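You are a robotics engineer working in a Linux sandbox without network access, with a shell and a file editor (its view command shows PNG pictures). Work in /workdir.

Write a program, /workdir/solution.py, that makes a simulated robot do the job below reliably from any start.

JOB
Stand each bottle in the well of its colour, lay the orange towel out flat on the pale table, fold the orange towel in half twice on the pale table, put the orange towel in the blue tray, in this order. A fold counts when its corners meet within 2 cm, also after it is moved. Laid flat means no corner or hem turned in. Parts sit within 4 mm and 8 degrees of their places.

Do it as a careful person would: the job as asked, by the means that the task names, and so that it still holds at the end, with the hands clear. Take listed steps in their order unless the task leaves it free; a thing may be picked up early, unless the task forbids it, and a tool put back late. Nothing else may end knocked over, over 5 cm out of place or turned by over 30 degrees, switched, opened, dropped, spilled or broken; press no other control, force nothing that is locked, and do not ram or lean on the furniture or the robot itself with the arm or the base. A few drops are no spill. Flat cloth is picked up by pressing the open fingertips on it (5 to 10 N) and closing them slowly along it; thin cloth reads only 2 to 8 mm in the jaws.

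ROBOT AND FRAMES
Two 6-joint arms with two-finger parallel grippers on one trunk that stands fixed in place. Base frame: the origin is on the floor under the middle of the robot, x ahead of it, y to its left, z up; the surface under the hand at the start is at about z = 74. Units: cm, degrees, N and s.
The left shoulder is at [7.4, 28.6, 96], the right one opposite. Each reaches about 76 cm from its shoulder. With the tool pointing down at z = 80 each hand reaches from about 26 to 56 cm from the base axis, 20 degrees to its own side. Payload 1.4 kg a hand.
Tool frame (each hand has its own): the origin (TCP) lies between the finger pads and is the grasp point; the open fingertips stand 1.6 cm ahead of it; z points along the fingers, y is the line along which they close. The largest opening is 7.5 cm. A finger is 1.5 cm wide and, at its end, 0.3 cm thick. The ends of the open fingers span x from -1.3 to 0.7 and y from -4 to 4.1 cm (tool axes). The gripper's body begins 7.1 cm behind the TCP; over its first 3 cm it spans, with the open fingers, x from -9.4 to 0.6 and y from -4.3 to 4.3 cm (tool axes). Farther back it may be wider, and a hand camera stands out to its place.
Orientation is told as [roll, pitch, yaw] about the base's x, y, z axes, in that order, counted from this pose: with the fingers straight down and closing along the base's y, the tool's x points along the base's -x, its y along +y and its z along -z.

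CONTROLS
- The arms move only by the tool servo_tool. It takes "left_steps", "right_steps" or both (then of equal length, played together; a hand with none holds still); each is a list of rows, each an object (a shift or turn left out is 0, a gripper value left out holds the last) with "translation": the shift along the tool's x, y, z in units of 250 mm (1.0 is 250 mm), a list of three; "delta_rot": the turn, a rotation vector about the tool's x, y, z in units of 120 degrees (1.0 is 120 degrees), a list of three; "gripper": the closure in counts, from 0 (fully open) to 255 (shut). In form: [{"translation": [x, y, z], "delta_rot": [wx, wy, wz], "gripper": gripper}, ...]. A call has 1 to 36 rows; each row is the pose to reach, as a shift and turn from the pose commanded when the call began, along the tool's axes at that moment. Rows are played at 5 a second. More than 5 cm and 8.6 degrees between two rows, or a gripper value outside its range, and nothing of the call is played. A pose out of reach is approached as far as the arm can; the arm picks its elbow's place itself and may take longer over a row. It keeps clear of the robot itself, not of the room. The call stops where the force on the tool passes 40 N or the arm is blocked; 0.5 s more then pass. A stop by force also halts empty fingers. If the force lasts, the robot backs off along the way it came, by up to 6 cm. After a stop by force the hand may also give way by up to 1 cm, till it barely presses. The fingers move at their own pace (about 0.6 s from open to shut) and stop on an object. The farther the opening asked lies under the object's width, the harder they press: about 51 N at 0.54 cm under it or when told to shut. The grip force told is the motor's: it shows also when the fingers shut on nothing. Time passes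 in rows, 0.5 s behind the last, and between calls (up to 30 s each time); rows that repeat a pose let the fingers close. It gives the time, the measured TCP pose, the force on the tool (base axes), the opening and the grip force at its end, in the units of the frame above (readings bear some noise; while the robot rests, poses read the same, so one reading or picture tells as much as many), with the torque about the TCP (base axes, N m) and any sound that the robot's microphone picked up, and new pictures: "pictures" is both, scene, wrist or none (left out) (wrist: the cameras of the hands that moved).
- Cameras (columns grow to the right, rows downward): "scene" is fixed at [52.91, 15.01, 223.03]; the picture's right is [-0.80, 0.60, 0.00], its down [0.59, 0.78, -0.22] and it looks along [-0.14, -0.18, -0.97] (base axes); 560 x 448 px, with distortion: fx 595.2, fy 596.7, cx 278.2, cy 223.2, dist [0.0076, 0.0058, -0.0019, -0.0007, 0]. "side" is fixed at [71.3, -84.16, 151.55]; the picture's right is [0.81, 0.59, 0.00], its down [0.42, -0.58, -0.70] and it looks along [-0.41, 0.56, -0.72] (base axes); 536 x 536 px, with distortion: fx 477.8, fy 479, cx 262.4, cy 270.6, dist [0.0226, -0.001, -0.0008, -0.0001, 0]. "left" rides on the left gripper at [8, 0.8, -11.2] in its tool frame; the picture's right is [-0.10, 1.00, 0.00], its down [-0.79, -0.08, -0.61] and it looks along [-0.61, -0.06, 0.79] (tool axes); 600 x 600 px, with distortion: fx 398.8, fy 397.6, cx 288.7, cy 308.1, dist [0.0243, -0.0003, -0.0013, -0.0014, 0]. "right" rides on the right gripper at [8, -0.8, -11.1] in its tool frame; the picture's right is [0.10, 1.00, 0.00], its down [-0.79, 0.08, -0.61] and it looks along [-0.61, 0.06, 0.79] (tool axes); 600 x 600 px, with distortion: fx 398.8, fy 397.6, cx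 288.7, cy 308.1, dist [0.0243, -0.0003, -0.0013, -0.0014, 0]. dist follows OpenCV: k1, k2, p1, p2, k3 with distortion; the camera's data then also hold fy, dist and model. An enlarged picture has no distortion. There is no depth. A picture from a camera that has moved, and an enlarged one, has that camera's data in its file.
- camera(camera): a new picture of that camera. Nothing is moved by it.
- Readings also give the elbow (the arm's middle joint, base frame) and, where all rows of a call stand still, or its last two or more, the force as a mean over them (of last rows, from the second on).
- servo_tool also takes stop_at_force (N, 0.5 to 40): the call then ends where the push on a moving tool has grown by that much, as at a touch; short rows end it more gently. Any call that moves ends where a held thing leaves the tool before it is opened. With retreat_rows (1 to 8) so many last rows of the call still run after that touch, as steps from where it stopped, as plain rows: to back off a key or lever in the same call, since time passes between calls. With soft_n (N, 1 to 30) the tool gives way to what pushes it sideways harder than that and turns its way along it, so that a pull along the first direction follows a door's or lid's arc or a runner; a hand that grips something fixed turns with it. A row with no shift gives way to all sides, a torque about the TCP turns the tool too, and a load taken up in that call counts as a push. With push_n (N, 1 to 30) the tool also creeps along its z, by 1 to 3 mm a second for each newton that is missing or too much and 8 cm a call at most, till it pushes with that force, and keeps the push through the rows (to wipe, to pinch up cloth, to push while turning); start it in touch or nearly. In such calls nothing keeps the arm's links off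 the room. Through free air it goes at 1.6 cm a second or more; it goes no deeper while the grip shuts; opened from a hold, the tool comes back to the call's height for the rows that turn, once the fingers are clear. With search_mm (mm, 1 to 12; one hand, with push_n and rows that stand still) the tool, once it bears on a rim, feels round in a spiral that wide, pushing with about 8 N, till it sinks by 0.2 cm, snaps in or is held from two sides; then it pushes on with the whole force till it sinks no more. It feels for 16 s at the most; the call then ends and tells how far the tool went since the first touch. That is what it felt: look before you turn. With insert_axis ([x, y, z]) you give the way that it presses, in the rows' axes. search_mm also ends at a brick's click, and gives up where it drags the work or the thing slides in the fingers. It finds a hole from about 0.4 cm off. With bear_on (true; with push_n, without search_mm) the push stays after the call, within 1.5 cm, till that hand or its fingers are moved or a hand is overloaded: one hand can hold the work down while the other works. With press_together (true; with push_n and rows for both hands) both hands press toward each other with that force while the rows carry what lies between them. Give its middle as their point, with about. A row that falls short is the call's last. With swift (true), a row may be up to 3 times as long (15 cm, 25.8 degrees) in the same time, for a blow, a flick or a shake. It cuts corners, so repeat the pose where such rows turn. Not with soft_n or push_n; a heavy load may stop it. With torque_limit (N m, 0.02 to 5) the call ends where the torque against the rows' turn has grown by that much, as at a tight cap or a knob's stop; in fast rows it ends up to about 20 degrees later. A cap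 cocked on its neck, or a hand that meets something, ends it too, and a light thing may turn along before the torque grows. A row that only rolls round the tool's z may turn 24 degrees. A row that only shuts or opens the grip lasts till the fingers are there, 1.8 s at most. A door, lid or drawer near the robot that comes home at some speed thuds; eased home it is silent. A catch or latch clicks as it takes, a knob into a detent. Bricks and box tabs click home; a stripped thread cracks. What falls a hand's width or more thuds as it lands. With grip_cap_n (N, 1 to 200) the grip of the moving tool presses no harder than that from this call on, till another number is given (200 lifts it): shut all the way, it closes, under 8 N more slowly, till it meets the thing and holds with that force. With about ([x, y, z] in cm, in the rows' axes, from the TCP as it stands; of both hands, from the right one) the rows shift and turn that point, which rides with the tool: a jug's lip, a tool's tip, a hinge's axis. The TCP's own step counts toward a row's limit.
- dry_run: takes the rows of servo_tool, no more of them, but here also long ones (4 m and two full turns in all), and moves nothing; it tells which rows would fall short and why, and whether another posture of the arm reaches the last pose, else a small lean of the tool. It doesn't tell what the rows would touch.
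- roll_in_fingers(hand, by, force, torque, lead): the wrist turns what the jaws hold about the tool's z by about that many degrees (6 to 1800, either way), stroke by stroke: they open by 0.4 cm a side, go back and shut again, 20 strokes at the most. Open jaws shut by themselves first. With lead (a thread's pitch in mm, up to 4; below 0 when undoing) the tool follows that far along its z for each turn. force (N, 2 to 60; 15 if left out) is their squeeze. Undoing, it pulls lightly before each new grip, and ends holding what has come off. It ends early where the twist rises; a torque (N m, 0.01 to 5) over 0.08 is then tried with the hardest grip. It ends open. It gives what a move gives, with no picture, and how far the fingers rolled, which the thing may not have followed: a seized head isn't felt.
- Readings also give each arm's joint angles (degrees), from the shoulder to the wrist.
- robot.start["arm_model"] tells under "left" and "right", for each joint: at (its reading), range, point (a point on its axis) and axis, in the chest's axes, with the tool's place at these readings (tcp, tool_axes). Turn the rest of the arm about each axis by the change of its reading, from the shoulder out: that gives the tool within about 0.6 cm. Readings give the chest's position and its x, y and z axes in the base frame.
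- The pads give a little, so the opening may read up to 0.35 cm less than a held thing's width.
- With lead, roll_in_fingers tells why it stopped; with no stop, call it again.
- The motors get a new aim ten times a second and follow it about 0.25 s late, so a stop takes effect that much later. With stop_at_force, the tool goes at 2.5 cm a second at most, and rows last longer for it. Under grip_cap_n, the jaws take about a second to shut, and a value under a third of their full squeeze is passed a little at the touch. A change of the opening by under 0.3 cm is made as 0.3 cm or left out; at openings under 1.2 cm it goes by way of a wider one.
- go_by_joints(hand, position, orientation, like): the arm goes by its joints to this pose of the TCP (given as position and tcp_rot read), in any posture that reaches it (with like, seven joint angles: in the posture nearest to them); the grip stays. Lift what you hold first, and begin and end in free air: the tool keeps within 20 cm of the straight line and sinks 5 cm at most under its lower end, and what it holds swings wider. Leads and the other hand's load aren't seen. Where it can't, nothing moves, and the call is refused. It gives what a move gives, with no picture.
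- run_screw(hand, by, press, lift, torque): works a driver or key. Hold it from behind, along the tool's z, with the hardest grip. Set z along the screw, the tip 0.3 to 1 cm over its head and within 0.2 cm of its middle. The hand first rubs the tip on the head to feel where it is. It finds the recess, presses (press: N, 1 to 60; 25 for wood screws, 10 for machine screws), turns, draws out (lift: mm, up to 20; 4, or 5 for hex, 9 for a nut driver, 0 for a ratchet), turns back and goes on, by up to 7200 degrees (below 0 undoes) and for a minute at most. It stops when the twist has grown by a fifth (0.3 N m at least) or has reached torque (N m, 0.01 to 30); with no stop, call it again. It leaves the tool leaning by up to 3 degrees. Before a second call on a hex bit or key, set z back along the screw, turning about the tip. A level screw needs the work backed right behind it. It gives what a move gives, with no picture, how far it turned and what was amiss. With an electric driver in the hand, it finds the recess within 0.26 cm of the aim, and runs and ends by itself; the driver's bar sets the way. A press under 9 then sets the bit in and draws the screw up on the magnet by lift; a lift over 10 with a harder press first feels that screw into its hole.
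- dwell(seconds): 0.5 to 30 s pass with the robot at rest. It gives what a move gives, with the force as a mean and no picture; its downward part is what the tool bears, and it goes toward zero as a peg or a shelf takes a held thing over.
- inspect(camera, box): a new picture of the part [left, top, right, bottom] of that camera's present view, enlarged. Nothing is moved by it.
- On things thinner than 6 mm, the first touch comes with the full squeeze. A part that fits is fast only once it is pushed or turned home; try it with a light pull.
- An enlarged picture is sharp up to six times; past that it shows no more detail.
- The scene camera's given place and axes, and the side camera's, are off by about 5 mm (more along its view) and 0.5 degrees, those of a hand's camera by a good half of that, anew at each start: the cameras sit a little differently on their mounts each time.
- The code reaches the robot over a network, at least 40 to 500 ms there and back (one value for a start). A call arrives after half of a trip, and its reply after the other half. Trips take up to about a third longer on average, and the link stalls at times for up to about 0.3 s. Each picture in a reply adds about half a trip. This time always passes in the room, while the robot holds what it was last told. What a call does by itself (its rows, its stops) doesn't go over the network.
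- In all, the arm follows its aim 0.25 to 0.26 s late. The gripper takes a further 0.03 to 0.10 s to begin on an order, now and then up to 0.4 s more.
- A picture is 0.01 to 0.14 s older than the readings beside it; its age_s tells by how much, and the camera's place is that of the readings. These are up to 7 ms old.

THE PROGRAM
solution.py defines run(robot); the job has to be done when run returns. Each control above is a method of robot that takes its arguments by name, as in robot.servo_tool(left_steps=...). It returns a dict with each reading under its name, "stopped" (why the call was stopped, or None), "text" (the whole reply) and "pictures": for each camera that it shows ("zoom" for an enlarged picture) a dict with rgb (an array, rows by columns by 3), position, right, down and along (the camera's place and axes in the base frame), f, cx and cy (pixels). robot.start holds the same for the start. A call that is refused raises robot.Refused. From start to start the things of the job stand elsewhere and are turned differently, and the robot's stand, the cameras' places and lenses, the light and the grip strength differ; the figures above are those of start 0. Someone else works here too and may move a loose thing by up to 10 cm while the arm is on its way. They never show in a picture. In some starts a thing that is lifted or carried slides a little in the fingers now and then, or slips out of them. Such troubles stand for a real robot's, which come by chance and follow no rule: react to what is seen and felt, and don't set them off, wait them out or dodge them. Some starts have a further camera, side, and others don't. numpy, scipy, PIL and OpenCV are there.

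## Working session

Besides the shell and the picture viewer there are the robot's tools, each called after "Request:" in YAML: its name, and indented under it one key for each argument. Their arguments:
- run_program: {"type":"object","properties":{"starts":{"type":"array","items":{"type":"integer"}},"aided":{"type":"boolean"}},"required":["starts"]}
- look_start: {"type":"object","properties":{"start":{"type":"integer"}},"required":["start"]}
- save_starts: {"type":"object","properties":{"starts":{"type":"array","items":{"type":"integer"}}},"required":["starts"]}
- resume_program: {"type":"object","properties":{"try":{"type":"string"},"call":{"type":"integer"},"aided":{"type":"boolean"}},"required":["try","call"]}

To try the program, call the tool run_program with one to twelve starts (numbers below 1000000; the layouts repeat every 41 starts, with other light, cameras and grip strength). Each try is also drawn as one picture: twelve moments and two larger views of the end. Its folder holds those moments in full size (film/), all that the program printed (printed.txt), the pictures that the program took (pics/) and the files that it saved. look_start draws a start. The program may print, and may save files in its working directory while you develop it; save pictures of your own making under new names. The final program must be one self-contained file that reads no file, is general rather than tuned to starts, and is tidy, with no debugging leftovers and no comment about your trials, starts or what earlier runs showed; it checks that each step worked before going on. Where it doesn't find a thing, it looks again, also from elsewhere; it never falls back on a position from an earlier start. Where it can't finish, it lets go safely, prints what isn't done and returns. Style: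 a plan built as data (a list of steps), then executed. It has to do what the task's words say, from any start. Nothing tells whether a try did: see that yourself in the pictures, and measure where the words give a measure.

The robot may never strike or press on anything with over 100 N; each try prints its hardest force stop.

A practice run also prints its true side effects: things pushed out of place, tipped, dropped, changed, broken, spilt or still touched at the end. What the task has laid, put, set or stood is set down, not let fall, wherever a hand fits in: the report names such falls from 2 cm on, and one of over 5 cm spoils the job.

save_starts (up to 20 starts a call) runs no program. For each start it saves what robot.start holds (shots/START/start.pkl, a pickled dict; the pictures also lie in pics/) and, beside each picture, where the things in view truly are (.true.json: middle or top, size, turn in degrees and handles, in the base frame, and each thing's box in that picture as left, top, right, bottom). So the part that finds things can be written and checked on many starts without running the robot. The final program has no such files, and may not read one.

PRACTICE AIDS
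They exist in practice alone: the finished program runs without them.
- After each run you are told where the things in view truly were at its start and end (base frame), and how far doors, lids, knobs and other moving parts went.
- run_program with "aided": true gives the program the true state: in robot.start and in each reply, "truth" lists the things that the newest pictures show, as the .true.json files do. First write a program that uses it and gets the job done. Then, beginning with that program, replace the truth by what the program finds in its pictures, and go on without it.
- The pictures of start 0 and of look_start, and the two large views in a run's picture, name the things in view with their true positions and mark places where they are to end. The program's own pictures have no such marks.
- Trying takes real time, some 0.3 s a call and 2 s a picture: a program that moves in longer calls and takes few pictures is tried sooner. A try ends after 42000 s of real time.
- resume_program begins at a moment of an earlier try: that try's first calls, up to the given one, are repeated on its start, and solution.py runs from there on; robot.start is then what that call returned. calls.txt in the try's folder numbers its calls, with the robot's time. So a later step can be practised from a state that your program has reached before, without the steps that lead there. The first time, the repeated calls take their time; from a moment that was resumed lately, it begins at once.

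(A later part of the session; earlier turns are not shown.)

```bash
cd /workdir; cat > /tmp/q.py <<'EOF'
import sys
sys.path.insert(0,'/workdir/dev')
from v import *
import sol
sol.dbg=lambda *a:None
for run,ns in (('090_start98',(24,62)),('090_start97',(24,127,170)),('090_start59',(24,30,70))):
    V=views(run)
    for n in ns:
        v=max((v for v in V if v.n<=n and v.name=='scene'),key=lambda v:v.n)
        print(run,v.n)
        for nm,t in v.truth.items():
            if 'blue' in nm and 'tray' not in nm or 'board' in nm or 'mat' in nm or 'purple' in nm: print('   ',nm,str(t)[:150])
        try:
            h=sol.find_holder(v); b=sol.find_board(v,h); print('   board',b.p.round(1),sol.bearing(b.R[:,0]).round(0))
        except Exception as e: print(e)
EOF
python3 /tmp/q.py 2>&1 | cut -c1-220;  grep -v " mv " runs/090_start59/log.txt | grep "bottle purple" | head -4
```

```text
090_start98 24
    blue treatment bottle {'name': 'blue treatment bottle', 'centre': [36.9, 38.2, 78.9], 'size': [2.9, 2.9, 8.0], 'yaw': 95.0, 'tilt': 0, 'foot_top_z': [74.9, 82.9]}
    purple treatment bottle {'name': 'purple treatment bottle', 'centre': [25.0, 33.1, 75.4], 'size': [2.9, 2.9, 8.0], 'yaw': -97.0, 'tilt': 90, 'foot_top_z': [73.3, 77.5]}
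    small project board {'name': 'small project board', 'centre': [39.5, 28.1, 74.4], 'size': [26.0, 19.0, 0.9], 'yaw': -96.0, 'tilt': 0, 'foot_top_z': [74.0, 74.9]}
   board [38.9 27.9 74. ] 84.0
090_start98 62
    blue treatment bottle {'name': 'blue treatment bottle', 'centre': [8.7, 3.6, 97.1], 'size': [2.9, 2.9, 8.0], 'yaw': 80.0, 'tilt': 12, 'foot_top_z': [92.8, 101.3]}
    purple treatment bottle {'name': 'purple treatment bottle', 'centre': [25.0, 33.1, 75.4], 'size': [2.9, 2.9, 8.0], 'yaw': -97.0, 'tilt': 90, 'foot_top_z': [73.3, 77.5]}
    small project board {'name': 'small project board', 'centre': [39.5, 28.1, 74.4], 'size': [26.0, 19.0, 0.9], 'yaw': -96.0, 'tilt': 0, 'foot_top_z': [74.0, 74.9]}
   board [39. 28. 74.] 84.0
090_start97 24
    blue treatment bottle {'name': 'blue treatment bottle', 'centre': [31.8, 39.8, 75.4], 'size': [2.9, 2.9, 8.0], 'yaw': -173.0, 'tilt': 90, 'foot_top_z': [73.6, 77.2]}
    purple treatment bottle {'name': 'purple treatment bottle', 'centre': [34.4, 22.9, 78.9], 'size': [2.9, 2.9, 8.0], 'yaw': -83.0, 'tilt': 0, 'foot_top_z': [74.9, 82.9]}
    small project board {'name': 'small project board', 'centre': [39.8, 23.5, 74.4], 'size': [26.0, 19.0, 0.9], 'yaw': -83.0, 'tilt': 0, 'foot_top_z': [74.0, 74.9]}
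   board [39.9 23.9 74. ] 97.0
090_start97 127
    blue treatment bottle {'name': 'blue treatment bottle', 'centre': [31.8, 39.8, 75.4], 'size': [2.9, 2.9, 8.0], 'yaw': -173.0, 'tilt': 90, 'foot_top_z': [73.6, 77.2]}
    purple treatment bottle {'name': 'purple treatment bottle', 'centre': [43.3, 39.8, 79.4], 'size': [2.9, 2.9, 8.0], 'yaw': 162.0, 'tilt': 0, 'foot_top_z': [75.4, 83.4]}
    small project board {'name': 'small project board', 'centre': [39.8, 23.5, 74.4], 'size': [26.0, 19.0, 0.9], 'yaw': -83.0, 'tilt': 0, 'foot_top_z': [74.0, 74.9]}
   board [39.9 23.9 74. ] 97.0
090_start97 170
    blue treatment bottle {'name': 'blue treatment bottle', 'centre': [18.4, 7.7, 99.0], 'size': [2.9, 2.9, 8.0], 'yaw': 77.0, 'tilt': 1, 'foot_top_z': [95.0, 103.0]}
    purple treatment bottle {'name': 'purple treatment bottle', 'centre': [43.3, 39.8, 79.4], 'size': [2.9, 2.9, 8.0], 'yaw': 162.0, 'tilt': 0, 'foot_top_z': [75.4, 83.4]}
    small project board {'name': 'small project board', 'centre': [39.9, 23.5, 74.4], 'size': [26.0, 19.0, 0.9], 'yaw': -83.0, 'tilt': 0, 'foot_top_z': [74.0, 74.9]}
   board [42.7 35.7 74. ] 91.0
090_start59 24
    blue treatment bottle {'name': 'blue treatment bottle', 'centre': [22.1, 35.2, 75.4], 'size': [2.9, 2.9, 8.0], 'yaw': 6.0, 'tilt': 90, 'foot_top_z': [73.6, 77.2]}
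    purple treatment bottle {'name': 'purple treatment bottle', 'centre': [26.7, 24.6, 78.9], 'size': [2.9, 2.9, 8.0], 'yaw': 30.0, 'tilt': 0, 'foot_top_z': [74.9, 82.9]}
    small project board {'name': 'small project board', 'centre': [32.7, 17.7, 74.4], 'size': [26.0, 19.0, 0.9], 'yaw': -88.0, 'tilt': 0, 'foot_top_z': [74.0, 74.9]}
   board [32.4 18.  74. ] 94.0
090_start59 24
    blue treatment bottle {'name': 'blue treatment bottle', 'centre': [22.1, 35.2, 75.4], 'size': [2.9, 2.9, 8.0], 'yaw': 6.0, 'tilt': 90, 'foot_top_z': [73.6, 77.2]}
    purple treatment bottle {'name': 'purple treatment bottle', 'centre': [26.7, 24.6, 78.9], 'size': [2.9, 2.9, 8.0], 'yaw': 30.0, 'tilt': 0, 'foot_top_z': [74.9, 82.9]}
    small project board {'name': 'small project board', 'centre': [32.7, 17.7, 74.4], 'size': [26.0, 19.0, 0.9], 'yaw': -88.0, 'tilt': 0, 'foot_top_z': [74.0, 74.9]}
   board [32.4 18.  74. ] 94.0
090_start59 69
    blue treatment bottle {'name': 'blue treatment bottle', 'centre': [22.1, 35.2, 75.4], 'size': [2.9, 2.9, 8.0], 'yaw': 6.0, 'tilt': 90, 'foot_top_z': [73.6, 77.2]}
    purple treatment bottle {'name': 'purple treatment bottle', 'centre': [22.3, 28.4, 144.7], 'size': [2.9, 2.9, 8.0], 'yaw': -127.0, 'tilt': 162, 'foot_top_z': [140.3, 149.2]}
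    small project board {'name': 'small project board', 'centre': [32.7, 17.6, 74.4], 'size': [26.0, 19.0, 0.9], 'yaw': -88.0, 'tilt': 0, 'foot_top_z': [74.0, 74.9]}
   board [32.3 17.9 74. ] 94.0
[24 34s] bottle purple [26.19 24.96 74.9 ] [0. 0. 1.]
[33 55s] bottle purple [26.18 24.98 74.9 ] [0. 0. 1.]
[84 149s] bottle purple [46.59 22.76 75.45] [-0.25 -0.97  0.  ]
```

```bash
cd /workdir; grep -E "^\[5[1-8] " runs/090_start98/log.txt | cut -c1-160; grep -E "^\[6[0-6] " runs/090_start59/log.txt | cut -c1-160;  grep -E "^\[16[1-7] " runs/090_start97/log.txt | cut -c1-160; sed -n 55,57p runs/090_start98/calls.txt | cut -c1-700; python3 - <<'EOF'
import sys
sys.path.insert(0,'/workdir/dev')
from v import *
for run,a,b in (('090_start98',44,80),('090_start59',53,72)):
    print([(v.n,v.name) for v in views(run) if a<=v.n<=b])
EOF
```

```text
[51 72s] holder fit 1232 1414 0.14 [0.11 0.03 0.05 0.09 0.71 0.07]
[52 73s]    mv l tip [44.55 32.29 82.05] err [-0.1  -0.01 -0.03] 0.49 F [-1.4 -0.6  0.1] w 2.74   
[53 74s]    mv l tip [44.55 32.31 81.98] err [-0.16 -0.02 -0.01] 0.3 F [-1.9 -0.2 -0.4] w 2.74   
[53 74s] aligned [0.   0.08 0.64]
[54 76s]    mv l tip [44.62 32.3  80.53] err [-0.07 -0.02  0.06] 0.28 F [ 1.2 -0.1  0.2] w 2.81   
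[54 76s] lowered 1.42 [0.01 0.   1.5 ]
[55 77s]    mv l tip [44.53 32.64 80.09] err [-0.15  0.29  1.21] 1.24 F [-2.8 -3.7 26.4] w 2.74   
[55 77s] lowered -0.1 [0.41 0.14 1.06]
[56 78s]    mv l tip [44.62 32.62 80.34] err [-0.07  0.27  0.4 ] 1.08 F [-0.8 -1.2  6.7] w 2.74   
[57 95s]    mv l tip [44.25 32.3  80.36] err [-0.52 -0.1   0.44] 4.24 F [3.2 0.2 8.6] w 2.74 {'push_n': 6, 'search_mm': 6, 'insert_axis': [-0.011275416666350749
[57 95s] SEARCHED [ 0.16  0.16 -0.97]
[57 95s] TROUBLE the blue bottle does not go into its well 
[60 92s] holder fit 869 916 0.12 [ 0.02 -0.07 -0.    0.08 -0.33 -0.2 ]
[61 94s]    mv l tip [35.21 28.2  82.16] err [-0.08  0.09  0.02] 0.37 F [-2.3  0.4 -0.8] w 2.79   
[61 94s] aligned [-0.01  0.06  0.73]
[62 95s]    mv l tip [35.24 28.18 80.59] err [-0.03  0.07  0.02] 0.21 F [-0.1  0.2  0.1] w 2.79   
[62 95s] lowered 1.46 [-0.03  0.01  1.46]
[63 96s]    mv l tip [34.95 28.08 79.8 ] err [-0.29 -0.01  0.78] 0.86 F [-2.6  4.4 27.9] w 2.79   
[63 96s] lowered -0.1 [-0.17  0.34  0.67]
[64 97s]    mv l tip [35.19 28.08 80.16] err [-0.06 -0.01  0.48] 0.17 F [-0.3  2.6 15.4] w 2.79   
[65 114s]    mv l tip [34.84 27.85 80.32] err [-0.43 -0.27  0.69] 2.53 F [2.5 1.3 4.4] w 2.79 {'push_n': 6, 'search_mm': 6, 'insert_axis': [-0.00196372855973677
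[65 114s] SEARCHED [-0.31  0.26 -1.11]
[65 114s] TROUBLE the purple bottle does not go into its well 
[66 115s]    mv l tip [33.75 27.72 87.56] err [-1.03 -0.09 -0.43] 0.62 F [ 0.4 -0.3 -2.4] w 2.79   
[161 225s] holder fit 495 517 0.13 [-0.13  0.03  0.11 -0.   -0.62  0.23]
[162 226s]    mv l tip [41.84 30.78 82.21] err [-0.02 -0.05  0.04] 0.28 F [ 0.6 -0.5  0.4] w 2.74   
[162 226s] aligned [-0.07  0.02  0.7 ]
[163 227s]    mv l tip [41.85 30.82 80.72] err [-0.02 -0.02  0.1 ] 0.22 F [ 0.7 -0.2  0.3] w 2.74   
[163 227s] lowered 1.45 [-0.03  0.01  1.51]
[164 228s]    mv l tip [41.65 30.74 80.03] err [-0.21 -0.09  1.05] 0.89 F [-0.4  2.1 26.6] w 2.74   
[164 228s] lowered -0.1 [-0.19  0.2   0.84]
[165 229s]    mv l tip [41.8  30.73 80.24] err [-0.07 -0.1   0.41] 0.87 F [ 0.7  1.7 11.9] w 2.74   
[166 246s]    mv l tip [42.   30.17 80.39] err [ 0.08 -0.71  0.54] 2.17 F [2.8 1.8 8.6] w 2.74 {'push_n': 6, 'search_mm': 6, 'insert_axis': [0.16961381193047267
[166 246s] SEARCHED [-0.56 -0.35 -1.11]
[166 246s] TROUBLE the blue bottle does not go into its well 
[167 247s]    mv l tip [41.09 29.81 87.9 ] err [-0.87 -0.33 -0.1 ] 0.43 F [ 0.3  0.7 -2.9] w 2.74   
55 76.9 s servo_tool
56 77.8 s servo_tool
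57 94.7 s servo_tool
[(44, 'left'), (49, 'left'), (51, 'left'), (61, 'scene'), (62, 'scene'), (71, 'left'), (76, 'left'), (78, 'left')]
[(53, 'left'), (58, 'left'), (60, 'left'), (68, 'scene'), (69, 'scene')]
```

```bash
cd /workdir; grep -E "^\[(4[3-9]|50) " runs/090_start98/log.txt | cut -c1-130; grep -E "^\[5[2-9] " runs/090_start59/log.txt | cut -c1-130; python3 - <<'EOF'
import sys
sys.path.insert(0,'/workdir/dev')
from v import *
import sol
for run,ns,c in (('090_start98',(32,34,49,51,61,76,78),None),('090_start59',(40,42,58,60,68),None)):
    for v in views(run):
        if v.n in ns:
            for nm,t in v.truth.items():
                if 'bottle' in nm and t['centre'][2]>81: print(run,v.n,nm[:6],t['centre'],t['tilt'],'tool-frame',sol.local(v.tools['left'],np.array(t['centre'])).round(2), 'tool z',v.tools['left'].R[:,2].round(2))
EOF
python3 dev/c2.py 3 500 090_start98:34,51,78 090_start59:42,58,60
```

```text
[43 63s]    mv l tip [36.43 37.63 88.79] err [-0.01 -0.17 -0.11] 0.33 F [3.  0.3 0.1] w 5.0   
[44 63s] pieces blue [0.02] 0
[44 63s] before grip blue [-0.03  0.23  0.  ]
[45 65s]    mv l tip [36.45 38.06 78.54] err [0.02 0.02 0.04] 0.34 F [0.1 0.  1. ] w 5.0   
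[46 67s]    mv l tip [36.53 38.07 78.51] err [0.11 0.03 0.01] 0.39 F [1.8 0.4 3.6] w 2.74 {'grip_cap_n': 40}  
[47 68s]    mv l tip [36.4  38.18 88.83] err [-0.02  0.14 -0.08] 0.41 F [-0.5 -0.1 -1.4] w 2.74   
[48 70s]    mv l tip [44.19 32.02 88.85] err [-0.09 -0.04 -0.05] 0.38 F [-1.7  0.3 -1.9] w 2.74   
[49 70s] holder fit 1000 1030 0.12 [ 0.09  0.2   0.03  0.   -0.36 -0.14]
[50 72s]    mv l tip [44.42 32.22 82.51] err [-0.07  0.01 -0.03] 0.47 F [ 2.6 -0.3 -0.5] w 2.74   
[52 84s]    mv l tip [26.   25.07 88.93] err [-0.17 -0.02  0.03] 0.27 F [ 1.4 -0.7  0.4] w 5.0   
[53 84s] pieces purple [0.04] 0
[53 84s] before grip purple [-0.13 -0.16  0.  ]
[54 86s]    mv l tip [25.87 24.95 78.65] err [-0.16  0.02  0.16] 0.18 F [-1.6  0.7  1.5] w 5.0   
[55 87s]    mv l tip [25.95 24.89 78.54] err [-0.07 -0.04  0.04] 0.24 F [-0.2  1.3  0.4] w 2.79 {'grip_cap_n': 40}  
[56 89s]    mv l tip [26.03 25.11 88.83] err [-0.    0.19 -0.07] 0.43 F [ 0.1  0.1 -2.4] w 2.79   
[57 91s]    mv l tip [35.29 27.99 88.81] err [-0.13  0.01 -0.09] 0.31 F [-2.2 -0.4 -1.6] w 2.79   
[58 91s] holder fit 880 887 0.12 [-0.14  0.36 -0.02  0.04  0.27  0.17]
[59 92s]    mv l tip [35.1  28.45 82.58] err [-0.08  0.14  0.  ] 0.34 F [-0.1  0.3  0.9] w 2.79   
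090_start98 32 red tr [43.3, 17.9, 89.3] 0 tool-frame [0.38 0.27 1.07] tool z [ 0. -0. -1.]
090_start98 34 red tr [43.3, 18.0, 82.9] 0 tool-frame [0.45 0.23 1.1 ] tool z [-0.  0. -1.]
090_start98 49 blue t [44.6, 32.2, 89.2] 0 tool-frame [0.11 0.39 1.24] tool z [-0.  0. -1.]
090_start98 51 blue t [44.7, 32.3, 82.8] 0 tool-frame [0.01 0.27 1.31] tool z [ 0.    0.01 -1.  ]
090_start98 61 blue t [8.7, 3.6, 97.1] 12 tool-frame [-0.14  0.56  2.7 ] tool z [ 0.01 -0.18 -0.98]
090_start98 76 blue t [44.2, 32.0, 89.3] 1 tool-frame [-0.22  0.35  1.25] tool z [ 0.01 -0.01 -1.  ]
090_start98 78 blue t [43.9, 31.9, 83.1] 0 tool-frame [-0.09  0.39  1.29] tool z [ 0.01 -0.01 -1.  ]
090_start59 40 red tr [34.9, 8.7, 89.3] 0 tool-frame [ 0.06 -0.5   1.2 ] tool z [ 0.  0. -1.]
090_start59 42 red tr [35.0, 8.6, 83.2] 0 tool-frame [-0.12 -0.42  1.22] tool z [ 0.  0. -1.]
090_start59 58 purple [36.1, 27.4, 88.0] 0 tool-frame [ 0.65 -0.67  2.4 ] tool z [-0.  0. -1.]
090_start59 60 purple [35.9, 27.9, 81.7] 0 tool-frame [ 0.61 -0.67  2.47] tool z [-0.01 -0.   -1.  ]
090_start59 68 purple [22.3, 28.4, 144.7] 162 tool-frame [-0.27 -0.34  2.25] tool z [ 0.35 -0.03  0.94]
```

View /workdir/viz/a.jpg

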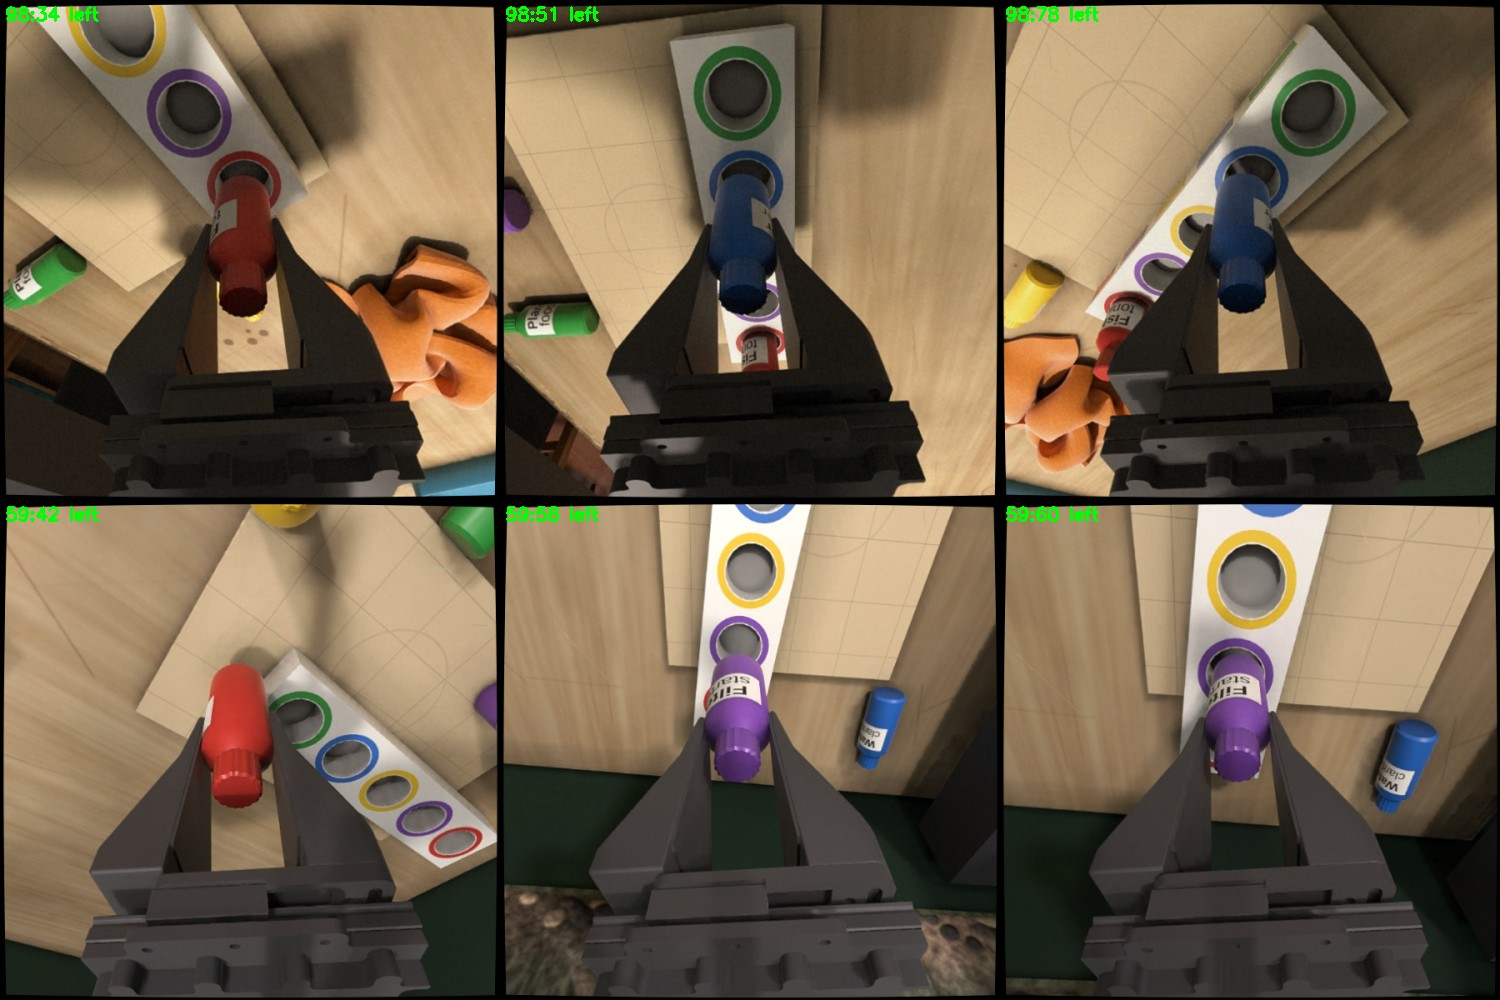

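```bash
cd /workdir; cp -r src src_bak091; python3 - <<'EOF'
import sys
sys.path.insert(0,'/workdir/dev')
from ed import *
sub('p4_see','''    grid = Grid.around(holder.pose.p, 13.5, 0.06)
    spread = np.array([0.7, 0.7, 0.25, 1.0, 2.0, 2.0])
    traces = [grid.point(np.argwhere(mask)[::3], holder.pose.p[2])
              for mask in ring_masks(view, grid, holder.pose.p[2])]
''','''    guess = frame(at_height(holder.pose.p, HOLDER_Z), bearing(holder.pose.R[:, 0]))
    grid, spread = Grid.around(guess.p, 13.5, 0.06), np.array([0.7, 0.7, 0.1, 0.4, 0.4, 2.0])
    traces = [grid.point(np.argwhere(mask)[::3], HOLDER_Z) for mask in ring_masks(view, grid, HOLDER_Z)]
''')
sub('p4_see','pose = moved(holder.pose, values * spread)\n        eye','pose = moved(guess, values * spread)\n        eye')
sub('p4_see','return holder._replace(pose=moved(holder.pose, values * spread))','return holder._replace(pose=moved(guess, values * spread))')
sub('p4_see','BOARD_Z = TABLE_Z + BOARD_SIZE[2]\n','BOARD_Z = TABLE_Z + BOARD_SIZE[2]\nHOLDER_Z = BOARD_Z + HOLDER_SIZE[2]\n')
sub('p4_see','''    top = BOARD_Z + HOLDER_SIZE[2]
    off_ring''','''    off_ring''')
sub('p4_see','for mask in ring_masks(view, BENCH, top)], -1)','for mask in ring_masks(view, BENCH, HOLDER_Z)], -1)')
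sub('p4_see','best.shape)], top)','best.shape)], HOLDER_Z)')
sub('p4_see','''    best -= 0.3 * (cv2.filter2D(view.from_above(wooden(view).astype(np.float32), BENCH, top), -1, kernel) > 0.7)
''','''    wood = view.from_above(wooden(view).astype(np.float32), BENCH, HOLDER_Z)
    best -= 0.3 * (cv2.filter2D(wood, -1, kernel) > 0.7)
''')
sub('p4_see','''    def obstacles(self, but=()):
        berth''','''    def refit_holder(self, view):
        """Correct the holder's pose, and with it those of the bottles in its wells."""
        seated, self.holder = list(filter(self.seated, COLOURS)), fit_holder(view, self.holder)
        self.bottles.update({colour: self.over_well(colour, -WELL_DEPTH) for colour in seated})

    def obstacles(self, but=()):
        berth''')
sub('p5_bottles','''        rig.go(hand, start)
    room.holder = fit_holder(view, room.holder)''','''        rig.go(hand, start)
    room.refit_holder(view)''')
sub('p5_bottles','room.holder = fit_holder(rig.hand_view(hand), room.holder)','room.refit_holder(rig.hand_view(hand))')
sub('p5_bottles','''    if local(seat, held_pose(rig, room).p)[2] > 0.8:
''','''    # A bottle that has slid down in the fingers meets the well's bottom early.
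    if local(seat, held_pose(rig, room).p)[2] > WELL_DEPTH - 0.6:
''')
sub('p5_bottles','''                           + [placed(room.holder.pose, rectangle(34, 16))])''','''                           + [placed(room.holder.pose, rectangle(34, 16)), placed(room.board, rectangle(34, 27))])''')
sub('p5_bottles','''    cost = 4 * np.clip(1 - (gap - radius) / 7, 0, 1) ** 2 + (norm(spots - near) / 40) ** 2
''','''    cost = 4 * np.clip(1 - (gap - radius) / 7, 0, 1) ** 2 + (norm(spots - near) / 40) ** 2
    # What gets under the plate that bears the arms is out of reach for good.
    cost += 3 * np.clip((33 - spots[:, 0]) / 10, 0, 1) * np.clip((42 - spots[:, 1]) / 10, 0, 1)
''')
EOF
grep -n "OWN_BODY" -A4 src/p2_reach.py | head -20; grep -n "def look" -A32 src/p1_base.py; grep -n "def clear_view" -A32 src/p2_reach.py
```

```text
17:OWN_BODY = [Box(frame([0, 0, 82.5], 0), np.array([16.7, 60, 3.7]), 0),
18-            Box(frame([-6, 0, 125], 0), np.array([4, 3, 40]), 2),
19-            Box(frame([-20, 46, 120], 0), np.array([20, 6, 30]), 0)]
20-ARM_RADIUS = 4.6
21-# Distance from the fingertip, and the finger's breadth and thickness there.
--
53:    gaps = [box_distance(box, centres) - radii - box.berth * bulk for box in OWN_BODY + obstacles]
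54-    gaps.append((centres[..., 2] - TABLE_Z - radii)[..., bulk])
55-    near = centres[..., :-7, :] - shoulder(hand)
56-    for link in (centres[..., -1:, :] - shoulder(hand), -10 * UP):
57-        share = np.clip((near * link).sum(-1) / (link * link).sum(-1), 0, 1)
--
78:        obstacles = obstacles + [OWN_BODY[0]._replace(rounding=1.5 + 0.7 * rig.declined)]
79-    cost = np.where(slack > 1.5, 4 * np.clip(1 - slack / 14, 0, 1) ** 2, np.inf)
80-    fit = np.isfinite(cost)
81-    if fit.any():
82-        cost[fit] += tightness(clearance(hand, chosen(poses, fit), obstacles, opening, other))
395:    def look(self, points):
396-        """An enlarged scene picture that takes in these points."""
397-        px = self.scene.pixel(points)
398-        size = np.array(self.scene.rgb.shape[1::-1])
399-        span = size * np.clip((np.ptp(px, axis=0) / size).max(), 1 / 6, 1)
400-        corner = np.clip((px.min(0) + px.max(0) - span) / 2, 0, size - span)
401-        if span[0] > 0.9 * size[0]:
402-            picture = self.call("camera", camera="scene")["pictures"]["scene"]
403-        else:
404-            box = [int(v) for v in (*corner, *(corner + span))]
405-            picture = self.call("inspect", camera="scene", box=box)["pictures"]["zoom"]
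406-        view = View.of(picture)
407-        view.pose, view.balance = self.scene.pose, self.balance["scene"]
408-        dbg_view(self, view, "scene")  #dbg
409-        return view
410-
411:    def look_around(self, centre, radius):
412-        return self.look(centre + circle(radius))
413-
414-    def hand_view(self, hand):
415-        view = View.of(self.call("camera", camera=hand)["pictures"][hand])
416-        arm = self.arms[hand]
417-        view.pose, view.balance = arm.camera_pose(arm.read, arm.errors), self.balance[hand]
418-        dbg_view(self, view, hand)  #dbg
419-        return view
420-
421-    def commands(self, ways, speed):
422-        """For each hand, the poses to tell it row by row so that it passes its waypoints."""
423-        rows = {hand: [] for hand in ways}
424-        now = {hand: self.arms[hand].told for hand in ways}
425-
426-        def told(hand, goal, count):
427-            arm = self.arms[hand]
428-            return arm.between(now[hand], arm.command(goal), np.linspace(0, 1, count + 1))
429-
430-        def excess(leg):
431-            angles = norm(turn_vector(leg.R[:-1].transpose(0, 2, 1) @ leg.R[1:]))
432-            return max(norm(np.diff(leg.p, axis=0)).max() / min(speed / 5, 4.8), angles.max() / 8.3)
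433-
434-        for goals in zip(*ways.values()):
435-            count = 12
436-            for attempt in range(6):
437-                legs = [told(hand, goal, count) for hand, goal in zip(ways, goals)]
438-                worst = max(map(excess, legs))
439-                if attempt and worst <= 1:
440-                    break
441-                count = max(1, int(np.ceil(count * worst)))
442-            for hand, leg in zip(ways, legs):
443-                rows[hand] += [Pose(p, R) for p, R in zip(leg.p[1:], leg.R[1:])]
185:def clear_view(rig, points, obstacles, hands=tuple(HANDS)):
186-    """Rest those arms that hide any of these points from the scene camera; they must be raised."""
187-    ways = {}
188-    for hand in hands:
189-        now = inverse(hand, rig.arms[hand].aim)
190-        best = min([now] + RESTING[hand], key=lambda q: 1e-4 * np.abs(now - q).max()
191-                   + hidden_by(hand, forward(hand, q), rig.scene.pose.p, points).mean())
192-        if best is not now:
193-            ways[hand] = route(rig, hand, forward(hand, best), obstacles)
194-    if ways:
195-        rig.travel(ways)
196-
197-
```

```bash
cd /workdir; sed -n 1,420p src/p8_towel.py
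```

```text
# ---------------------------------------------------------------- laying the towel flat

WORK_AREA = Grid((17, -62), (70, 16), 4)
HIGH_REACH = 73.8
TRAY_RIM = np.vstack(np.linspace(*(np.roll(rectangle(*TRAY_SIZE[:2]), k, 0) for k in (0, 1)), 16)[1:-1])


def see_tray(rig, view):
    return find_tray(view, behind_arms(rig, view.table_points()))


def survey_towel(rig, room):
    """With the arms out of the way, find the tray and the towel's outline, and check the bottles."""
    raise_hands(rig, room.obstacles())
    clear_view(rig, np.vstack([*WORK_AREA.points(), placed(room.holder.pose, WELLS + 5 * UP)]),
               room.obstacles())
    whole, hidden = rig.look(TABLE.corners()), partial(behind_arms, rig)
    if not all(shows_seated(whole, room, colour) or hidden(room.over_well(colour, 4).p)
               for colour in filter(room.seated, COLOURS)):
        dbg("RESURVEY")  #dbg
        room.bottles = {}
        survey_bench(rig, room)
    with contextlib.suppress(Trouble):
        room.tray = first_found(partial(see_tray, rig), [whole], views_from_elsewhere(rig, room))
    rough = first_found(partial(find_towel, hidden=hidden), [whole], views_from_elsewhere(rig, room))
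    view = view_of(rig, room, np.vstack([rough.points[::8] + way for way in circle(3, count=8)]))
    room.towel = find_towel(view, hidden, room.layers * LAYER)
    room.top = find_top(view, room.towel, room.layers * LAYER)
    if room.under is not None:
        measure_fold(room)
    dbg_towel(room)  #dbg


def plan_lane(obstacles):
    """The room beside the flat towel where it fits best, and the frame of its near edge there."""
    x, y, facing = combinations((23, 25, 27), np.arange(-24, 3, 0.5), range(-16, 17, 4))
    x += abs(facing) / 5
    hems = at_height(combinations(np.linspace(-3, 48, 35), TOWEL_WIDTH * np.r_[-0.5, 0.5]).T, 0)
    points = at_height(np.c_[x, y], BOARD_Z)[:, None] + hems @ turn_by(-facing[:, None] * UP)
    gap = np.min([box_distance(box, at_height(points, box.pose.p[2])).min(1) for box in obstacles], 0)
    beyond = norm(points[:, -1] - at_height(shoulder("left"), BOARD_Z)) + 2.3 - HIGH_REACH
    best = np.argmin(np.maximum(6 - gap, 0) ** 2 + 99 * (gap < -0.4) + ((x - 23) / 2) ** 2
                     + ((y + 5) / 8) ** 2 + (facing / 8) ** 2 + np.maximum(beyond, 0) ** 2 / 1.2)
    return gap[best], frame([x[best], y[best], TABLE_Z], facing[best])


def plan_tray_way(room, goal):
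    """The cost and the frames that take the tray to a goal, round the towel and over little new ground."""
    share = np.linspace(0, 1, 13)
    bow_x, bow_y, lag = combinations(range(-15, 16, 3), range(-15, 16, 3), (-1, 0, 1))
    bulge, (first, last) = share * (1 - share), (bearing(pose.R[:, 0]) for pose in (room.tray, goal))
    ways = Pose(room.tray.p + np.outer(share, goal.p - room.tray.p)
                + 4 * bulge[:, None] * at_height(np.c_[bow_x, bow_y], 0)[:, None],
                turn_by((first + (last - first) * (share + np.outer(lag, bulge)))[..., None] * UP))
    rims = ways.p[..., None, :] + TRAY_RIM @ np.swapaxes(ways.R, -1, -2)
    sheet, obstacles = fit_sheet(room.towel), room.obstacles(but=["tray"])
    if room.in_tray() < 0.4:
        obstacles.append(slab(sheet.pose, np.r_[sheet.sides[[1, 0]], 3]))
    gap = np.min([box_distance(box, at_height(rims, box.pose.p[2])).min(-1) for box in obstacles], 0)
    nearest, rightmost = np.moveaxis(rims.min(2), -1, 0)[:2]
    cost = (2 * np.maximum(2.5 - gap, 0) ** 2 + np.maximum(14 - nearest, 0) ** 2 / 2
            + np.maximum(rightmost[0, [0, -1]].min() - rightmost, 0) ** 2 / 6).max(1)
    cost += (bow_x ** 2 + bow_y ** 2) / 300 + lag ** 2 / 4
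    k = cost.argmin(); dbg("tray way", cost[k], bow_x[k], bow_y[k], lag[k], "gap", gap[k].min(), "near", nearest[k].min(), "right", rightmost[k].min() - rightmost[0, [0, -1]].min())  #dbg
    return cost.min(), chosen(ways, cost.argmin())


def move_tray(rig, room, goal):
    """Grip a long wall of the tray, and slide the tray to its goal, or as far as the wrist can turn."""
    hand, tray, obstacles = "right", room.tray, room.obstacles(but=["tray"])
    frames = plan_tray_way(room, goal)[1]
    along, side, yaw, lean = combinations(range(-10, 11, 5), (1, -1), (0, 180), range(-24, 25, 8))
    grips = tip_pose(at_height(np.c_[along, side * (TRAY_SIZE[1] / 2 - 0.15)], 1.7), attitude(yaw, lean))
    ways = joined(frames, chosen(grips, np.s_[:, None]))
    cloth = norm((ways.p[:, :1] - room.towel.points)[..., :2]).min(1)
    cost = np.maximum.accumulate(sum(awkwardness(rig, hand, poses, obstacles, 5.0)
                                     for poses in (ways, aloft(ways))), 1)
    cost += ((lean / 15) ** 2 + (along / 10) ** 2 + np.maximum(5 - cloth, 0) ** 2)[:, None]
    cost += np.r_[[np.inf] * 5, np.arange(14, 7, -1), 0]
    best, last = np.unravel_index(cost.argmin(), cost.shape)
    dbg("tray grip", cost.min(), along[best], side[best], yaw[best], lean[best], float(last))  #dbg
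    if np.isinf(cost.min()):
        raise Trouble("the tray's wall is out of reach")
    start, *way = (chosen(ways, (best, k)) for k in range(last + 1))
    hover(rig, {hand: start}, room.obstacles(), 5.0)
    with contextlib.suppress(Trouble):
        room.tray = see_tray(rig, rig.look(TABLE.corners()))
    if not tray_is_at(room, tray, 2):
        raise Trouble("the tray is not where it was")
    room.tray_home = room.tray_home or tray
    rig.go(hand, start, stop_at_force=15)
    rig.set_jaws([hand], 0.0, rest=2)
    dbg("tray held", rig.arms[hand].opening, rig.arms[hand].pose.p - start.p)  #dbg
    stopped = pursue(rig, {hand: [shifted(pose, 0.2 * UP) for pose in way]}, speed=9, loaded=True)
    room.tray = tray if stopped else chosen(frames, last)
    rig.set_jaws([hand], 3.4, rest=1, loaded=True)
    rig.move({hand: [shifted(rig.arms[hand].aim, 4 * UP)]})
    survey_towel(rig, room)
    dbg("tray moved", stopped, room.tray.p - goal.p, bearing(room.tray.R[:, 0]) - bearing(goal.R[:, 0]))  #dbg


def tray_is_at(room, place, tolerance):
    return norm(placed(room.tray, TRAY) - placed(place, TRAY)).max() < tolerance


def tray_aside(room, by):
    """The tray's frame if it stands so much to the right of where it was found."""
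    home = room.tray_home or room.tray
    return shifted(home, -by * home.R[:, 1])


def spare_room(room, tray):
    """The room beside the flat towel if the tray stands there."""
    return plan_lane(room.obstacles(but=["tray"]) + [slab(tray, TRAY_SIZE, 0.5)])[0]


def has_room(room):
    return spare_room(room, room.tray) > 3.6


def make_room(rig, room):
    """Move the tray as far aside from its own place as the towel needs, over bare table only."""
    need = next((by for by in (0, 3, 4.5, 6, 7.5, 9) if spare_room(room, tray_aside(room, by)) > 4.3), 10)
    beyond = np.arange(3.0, need + 3.5)
    rows = placed(tray_aside(room, TRAY_SIZE[1] / 2), at_height(combinations(-beyond, range(-17, 18))[::-1].T, 0))
    view = view_of(rig, room, rows)
    free = wooden(view) | coloured(view, "pale blue")
    taken = (sample(free, view.pixel(rows)) < 0.5) & view.shows(rows, 2) & ~behind_arms(rig, rows)
    dbg("make room", need, taken.reshape(len(beyond), -1).mean(1))  #dbg
    by = np.min(beyond[taken.reshape(len(beyond), -1).mean(1) > 0.15] - 1.5, initial=need)
    move_tray(rig, room, tray_aside(room, by))


def confirm_towel(rig, room, hand, point):
    """Make sure, by the camera of a hovering hand, that the towel still lies as it did at this point."""
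    view, loop = rig.hand_view(hand), room.towel.points
    inward = unit(np.cross(UP, np.roll(loop, -8, 0) - np.roll(loop, 8, 0)))
    near = norm((loop - point)[:, :2]) < 9
    bare = wooden(view) & (tint(view)[..., 0] < 0.24)
    cloth = coloured(view, "orange", 1.1) & (view.rgb[..., 0] > 110)
    for depth, wrong in ((2.5, bare), (-2.5, cloth)):
        probes = np.array([at_height(loop + depth * inward, z)[near] for z in (TABLE_Z, point[2])])
        seen = view.shows(probes).all(0)
        dbg("confirm", hand, depth, seen.sum(), np.sum(sample(wrong, view.pixel(probes)).min(0) > 0.5))  #dbg
        if np.sum(sample(wrong, view.pixel(probes)).min(0) > 0.5) > 0.3 * seen.sum() + 3:
            raise Trouble("the towel is not where it was")


def take_corners(rig, room, corners, pinches, then, freedom):
    """Pinch up all layers at two corners of the towel; gives the hands' poses, and the points that they pinned.

    After a miss, the jaws are tilted otherwise, and in the end less is asked of their reading.
    """
    tilt, thickness = (0, 3, 6, -3)[room.misses % 4], min(0.3 * (room.layers - 1), 0.6) / (1 + room.misses // 2)
    pinches = {hand: pinch._replace(tilt=pinch.tilt + tilt) for hand, pinch in pinches.items()}
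    cost, poses = plan_pinches(rig, pinches, room.obstacles(), freedom, then, play=3.3 * freedom)
    dbg("take corners", cost, {h: (yaw_of(p.R).round(), p.R[:, 2]) for h, p in poses.items()})  #dbg
    room.misses += 1
    if np.isinf(cost):
        raise Trouble("the towel's corners are out of reach")
    hover(rig, poses, room.obstacles(), pinches["left"].opening)
    for hand, corner in zip(HANDS, corners):
        confirm_towel(rig, room, hand, at_height(corner, pinches[hand].anchor[2] + 0.8))
    pinned = pinch_cloth(rig, pinches, poses, room.obstacles(), EMPTY_JAWS + thickness)
    room.misses = 0
    dbg_hold(rig)  #dbg
    return poses, pinned


def corner_pairs(outline):
    """Pairs of a left and a right corner, the likeliest ends of a near, short edge first."""
    pairs = []
    for left, right in itertools.permutations(find_corners(outline), 2):
        line, apart = edge_between(left.point, right.point), norm(left.point - right.point)
        facing = abs(bearing(line.R[:, 0]))
        if facing < 100 and 9 < apart < 36:
            cloth = local(line, outline.points)[:, 0]
            doubt = (np.sqrt(min(left.flaw, 16)) + np.sqrt(min(right.flaw, 16))
                     + max(facing - 30, 0) / 10 + line.p[0] / 4 + min(-cloth.min(), cloth.max()) / 3
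                     + abs(apart - TOWEL_WIDTH) / (4 if apart < TOWEL_WIDTH else 2))
            pairs.append((doubt, left, right))
    return [pair[1:] for pair in sorted(pairs, key=itemgetter(0))]


def open_edge(outline):
    """The left and right end of a short edge that lies open toward the robot, if there is one."""
    if area_within(outline.points) < 0.5 * TOWEL_LENGTH * TOWEL_WIDTH:
        return None
    for left, right in corner_pairs(outline):
        facing = bearing(left.point - right.point) - 90
        if (abs(norm(left.point - right.point) - TOWEL_WIDTH + 0.8) < 1.8 and abs(facing) < 45
                and all(corner.flaw < 6 and abs(wrapped(bearing(corner.inward) - facing + 45 * side)) < 20
                        for corner, side in ((left, 1), (right, -1)))):
            return left.point, right.point
    return None


def tip_pinches(room, tip):
    """Pinches at a tip of the towel, and beside it in case it lies against something.

    With both fingertips on a folded towel, a pinch takes the top layer alone and so undoes the folds.
    """
    outline, depth, jaws = (room.top, 7.0, (5.4, 3.0)) if room.layers > 1 else (room.towel, 4.3, (6.2, 8.0))
    depth, height = depth + 0.5 * (room.misses % 3), 0.8 + room.layers * LAYER
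    for steps in (0, 10, -10, 20, -20):
        loop = np.roll(outline.points, -norm(outline.points - tip).argmin() - steps, 0)
        inward = unit(np.cross(UP, loop[10] - loop[-10]))
        yield Pinch(loop[0] + depth * inward + height * UP, bearing(inward), *jaws)


def take_tip(rig, room, lane, hands, tips):
    """Pinch up the first of these tips that is in reach; gives the hand and its yaw to the cloth."""
    for tip, hand in itertools.product(tips, hands):
        later = Pose(placed(lane, [15, 12 * HANDS[hand], 10]), lane.R @ turn("z", -18 * HANDS[hand]))
        for pinch in tip_pinches(room, tip):
            then = {hand: joined(later, inverted(frame(pinch.anchor, pinch.inward)))}
            # Only one way round leaves the wrist the turn that it needs to hang the towel up.
            cost, poses = plan_pinches(rig, {hand: pinch}, room.obstacles(), 12, then, [90 * HANDS[hand]])
            dbg("tip", hand, pinch.anchor, round(pinch.inward), cost)  #dbg
            if np.isfinite(cost):
                hover(rig, poses, room.obstacles(), pinch.opening)
                room.misses += 1
                pinch_cloth(rig, {hand: pinch}, poses, room.obstacles())
                room.tries["unfolding"] += int(room.gap < np.inf)
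                room.misses, room.layers, room.laid, room.gap = 0, 1, None, np.inf
                return hand, yaw_to_cloth(pinch, poses[hand])
    raise Trouble("no tip of the towel is in reach")


def tips_near(outline, spot, spread):
    """The outline's tips, those first that are likeliest the corner which is looked for at a spot."""
    return [corner.point for corner in sorted(find_corners(outline), key=lambda corner: (
        norm(corner.point - spot) / spread + np.sqrt(min(corner.flaw, 25))))]


# The yaw of a hand to cloth that it caught from below, and that so leaves it on its camera's side.
CAUGHT = 180
HANG_HEIGHT = 67.0
# How long the towel hangs from a hand that holds it doubled, near a corner, and right at one.
HALF_DIAGONAL, ROUGH_DIAGONAL, TRUE_DIAGONAL = 37.0, 43.5, 47.5
# The places (back, down) from which a hand comes to catch the hanging towel's end.
CATCHING = [(9, 2.5), (6, 2.5), (3, 2.5), (-0.3, 2.5), (-0.3, 0)]


def hang(rig, room, lane, hand, yaw):
    """Let the towel hang from one hand alone, high over the lane."""
    other = opposite(hand)
    if rig.arms[other].opening < 3:
        rig.set_jaws([other], FULL_OPENING, rest=2)
    raise_hands(rig, room.obstacles(), [other])
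    make_way(rig, other, room.obstacles() + [hanging_room(rig, hand)])
    over = partial(station, {hand: yaw}, Pose(lane.p * [1, 0.55, 1], lane.R), 15)
    halfway = (rig.arms[hand].tip[2] - TABLE_Z + HANG_HEIGHT) / 2
    carry(rig, [over(halfway, 0, -110, 60, 45), over(HANG_HEIGHT, 0, -180, 40, 90)], room.obstacles(), speed=18)


def hanging_room(rig, hand):
    return Box(frame(rig.arms[hand].tip - 28 * UP, 0), 16 * UP, 9.0)


def level_poses(rig, hand, point, obstacles, places, lean, roll, dislike):
    """Nearly level poses that face a point from these places (back, down).

    dislike gives the cost of the bearing that they face.
    """
    yaw, more, twist = combinations(range(-140, 141, 10), (-20, -13, -6, 0, 6), (-30, -15, 0, 15, 30))
    R = attitude(yaw, lean + more) @ turn_by(np.outer(roll + twist, UP))
    poses = [Pose(point - back * heading(yaw) - down * UP, R) for back, down in places]
    motion = norm(inverse(hand, poses[0]) - inverse(hand, rig.arms[hand].aim))
    obstacles, other = obstacles + [PLATE_BERTH, ball(shoulder(hand), 8.5)], rig.arms[opposite(hand)].aim
    cost = dislike(yaw) + (more / 12) ** 2 + (twist / 25) ** 2 + (motion / 150) ** 2 + np.max(
        [awkwardness(rig, hand, pose, obstacles, FULL_OPENING, other) for pose in poses], axis=0)
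    k = cost.argmin(); dbg("level pose", hand, point, yaw[k], lean + more[k], roll + twist[k], cost[k])  #dbg
    if np.isinf(cost.min()):
        raise Trouble("the hanging towel's end is out of reach")
    return [chosen(pose, cost.argmin()) for pose in poses]


def find_lowest(rig, room, hand):
    """The lowest point of the hanging towel, as a hand's camera sees it from two sides at its level."""
    top, obstacles = rig.arms[opposite(hand)].tip, room.obstacles()
    lowest, sights, barred = top - 49 * UP, [], []

    def tried_already(yaw):
        return sum((np.maximum(45 - abs(wrapped(yaw - bearing(way))), 0) / 12) ** 2
                   for way in barred + [ray for _, ray in sights[-1:]])

    for _ in range(6):
        pose, = level_poses(rig, hand, lowest, obstacles, [(15, -4)], 72, 0, tried_already)
        try:
            approach(rig, {hand: pose}, obstacles + [hanging_room(rig, opposite(hand))],
                     opening=FULL_OPENING, rest=1)
        except Trouble:
            dbg("BARRED", sys.exc_info()[1])  #dbg
            barred.append(pose.R[:, 2])
            continue
        sight = sight_lowest(rig.hand_view(hand))
        if not sight:
            lowest = top + 0.75 * (lowest - top)
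        elif abs(sight[1][2]) > 0.22:
            lowest = lowest + 0.7 * (crossing([sight], lowest)[0] - lowest)
        else:
            sights = sights[-1:] + [sight]
            lowest, miss = crossing(sights, lowest)
            dbg("lowest", lowest - top, miss, sight[1]); dbg("     ", *_true_towel())  #dbg
            if sights[0][1] @ sight[1] < 0.95 and miss < 1.3 and norm((lowest - top)[:2]) < 16:
                return lowest
        lowest = top + np.clip(lowest - top, [-10, -10, -55], [10, 10, -22])
    raise Trouble("the hanging towel's end cannot be made out")


def catch_lowest(rig, room, hand):
    """Take the lowest point of the hanging towel, which is always a corner.

    The hand comes from its own side, so that the towel does not wind round its arm later, and
    with its camera up, so that its slanting fingers reach no cloth higher up.
    """
    top, obstacles = rig.arms[opposite(hand)].tip, room.obstacles()
    for attempt in range(3):
        goal = find_lowest(rig, room, hand) + (1.9 + 0.7 * attempt) * UP
        start, *way = level_poses(rig, hand, goal, obstacles, CATCHING, 80, 180,
                                  lambda yaw: heading(yaw) @ (goal - top) / 4 + 3 * (HANDS[hand] * yaw > -45))
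        approach(rig, {hand: start}, obstacles + [hanging_room(rig, opposite(hand))])
        rig.go(hand, *way, speed=14)
        if PICS: rig.hand_view(hand)  #dbg
        rig.set_jaws([hand], 0.0)
        for _ in range(3):
            rig.call("dwell", seconds=0.8)
            if rig.arms[hand].opening < 1:
                break
        if PICS: rig.hand_view(hand); dbg("caught", hand_span(rig), rig.arms[hand].opening, *_true_towel())  #dbg
        if hand in holding(rig):
            return
        rig.go(hand, start, opening=FULL_OPENING)
    raise Trouble(f"the {hand} hand missed the hanging towel's end")


def tip_over(rig, room, lane, yaws, high):
    """Turn the towel that hangs from the high hand end over end, with the other hand at its foot."""
    length = 0.92 * hand_span(rig)
    span = max(0.54 * length, 19)
    top, drop = HANG_HEIGHT - 5, np.sqrt(max(length ** 2 - span ** 2, 0))
    first, last = (station(yaws, shifted(lane, HANDS[hand] * (6 - span / 2) * lane.R[:, 1]), 15,
                           paired(hand, top, top - drop), span, paired(hand, -140, -60), 60,
                           paired(hand, 70, 30)) for hand in (high, opposite(high)))
    level = station(yaws, lane, 13, top - drop / 2, max(length, span), -90, 60, 30)
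    if PICS: carry(rig, [first, level], room.obstacles(), speed=18); dbg_side(rig, 32)  #dbg
    if PICS: return carry(rig, [last], room.obstacles(), speed=18)  #dbg
    carry(rig, [first, level, last], room.obstacles(), speed=18)


# Speed, rest and places (ahead, height) that lay a hanging towel away from the robot. Its free end
# has to touch down slowly and at a flat angle, or the hem gets tucked under.
LAYING_AWAY = [(12, 4, [(1.5, 45.5)]), (6, 0, [(3, 44.5), (18, 37.5)]), (15, 0, [(26, 28), (33, 17), (37, 5)])]


def take_next_tip(rig, room, lane, hands, spot):
    """Let the first of these hands go, and pinch up the tip of the towel that lies near a spot."""
    let_go(rig, {hands[0]: lane.R[:, 0]}, room.obstacles())
    clear_view(rig, spot + circle(12), room.obstacles(), hands)
    room.towel = room.top = find_towel(rig.look_around(spot, 26), partial(behind_arms, rig))
    dbg_side(rig)  #dbg
    tips = [tip for tip in tips_near(room.towel, spot, 2.5) if norm(tip - spot) < 15]
    return take_tip(rig, room, lane, hands, tips[:2])


def trail_corner(rig, room, lane, hand):
    """Trail a caught corner out and pinch it from the table, so that the towel hangs open from it."""
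    hang(rig, room, lane, hand, CAUGHT)
    carry(rig, [station({hand: CAUGHT}, lane, ahead, height, 12, -150, 60, lean) for ahead, height, lean
                in ((9, 42, 45), (8, 19, 40), (19, 12, 35), (30, 3, 25))], room.obstacles(), speed=17)
    spot = at_height(rig.arms[hand].tip, TABLE_Z) + 2 * lane.R[:, 0]
    return take_next_tip(rig, room, lane, [hand, opposite(hand)], spot)


def exchange_corner(rig, room, lane, yaws, hand):
    """Lay a hand's end of the diagonal away, and take the corner beside the other end; gives its yaw."""
    pair = partial(paired, hand)
    for speed, rest, places in LAYING_AWAY:
        carry(rig, [station(yaws, lane, pair(ahead, 9), pair(height + 1, 9), 24, pair(-130, -50), 60, pair(45, 0))
                    for ahead, height in places], room.obstacles(), speed=speed, rest=rest)
    return take_next_tip(rig, room, lane, [hand], placed(lane, [8, 12 * HANDS[hand], 0]))[1]


def stretch(rig, room, lane, yaws):
    """Lift the towel and draw it taut between the hands; gives the span for that."""
    over, slack = partial(station, yaws, lane, 12), max(0.85 * hand_span(rig), 17)
    carry(rig, [over(24, slack, -SPLAY, 60), over(42, slack, -10, 60)], room.obstacles())
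    carry(rig, [over(42, 52, -35, 60)], room.obstacles(), stop_at_force=7)
    dbg("span", slack, hand_span(rig) - 0.7)  #dbg
    dbg_side(rig, 32)  #dbg
    return hand_span(rig) - 0.7


def take_short_edge(rig, room, lane):
    """Go from corner to corner of the crumpled towel, up to a short edge; gives the yaws and span.

    The hand that came second leads the next time, since its side of the towel hangs out best.
    """
    spot = placed(lane, [5, 12 * HANDS[room.lead], 0])
    tips, folded = tips_near(room.towel, spot, 9) + list(room.towel.points[::30]), room.layers > 1
    if folded:
        tips = tips_near(room.top, placed(fit_sheet(room.towel).pose, [11, 14, 0]), 9) + list(room.top.points[::30])
    high, yaw = take_tip(rig, room, lane, [room.lead, opposite(room.lead)], tips)
    for _ in range(5):
        low = room.lead = opposite(high)
        dbg_cap()  #dbg
        yaws = {high: yaw, low: CAUGHT}
        hang(rig, room, lane, high, yaw)
        catch_lowest(rig, room, low)
        length = hand_span(rig)
        dbg("LENGTH", length)  #dbg
        tip_over(rig, room, lane, yaws, high)
        if length < ROUGH_DIAGONAL:
            room.layers = 2 if folded and length < HALF_DIAGONAL else 1
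            high, yaw = trail_corner(rig, room, lane, low)
            continue
        yaws[low] = exchange_corner(rig, room, lane, yaws, low)
        span = stretch(rig, room, lane, yaws)
        if 20.5 < span < 31.5:
```

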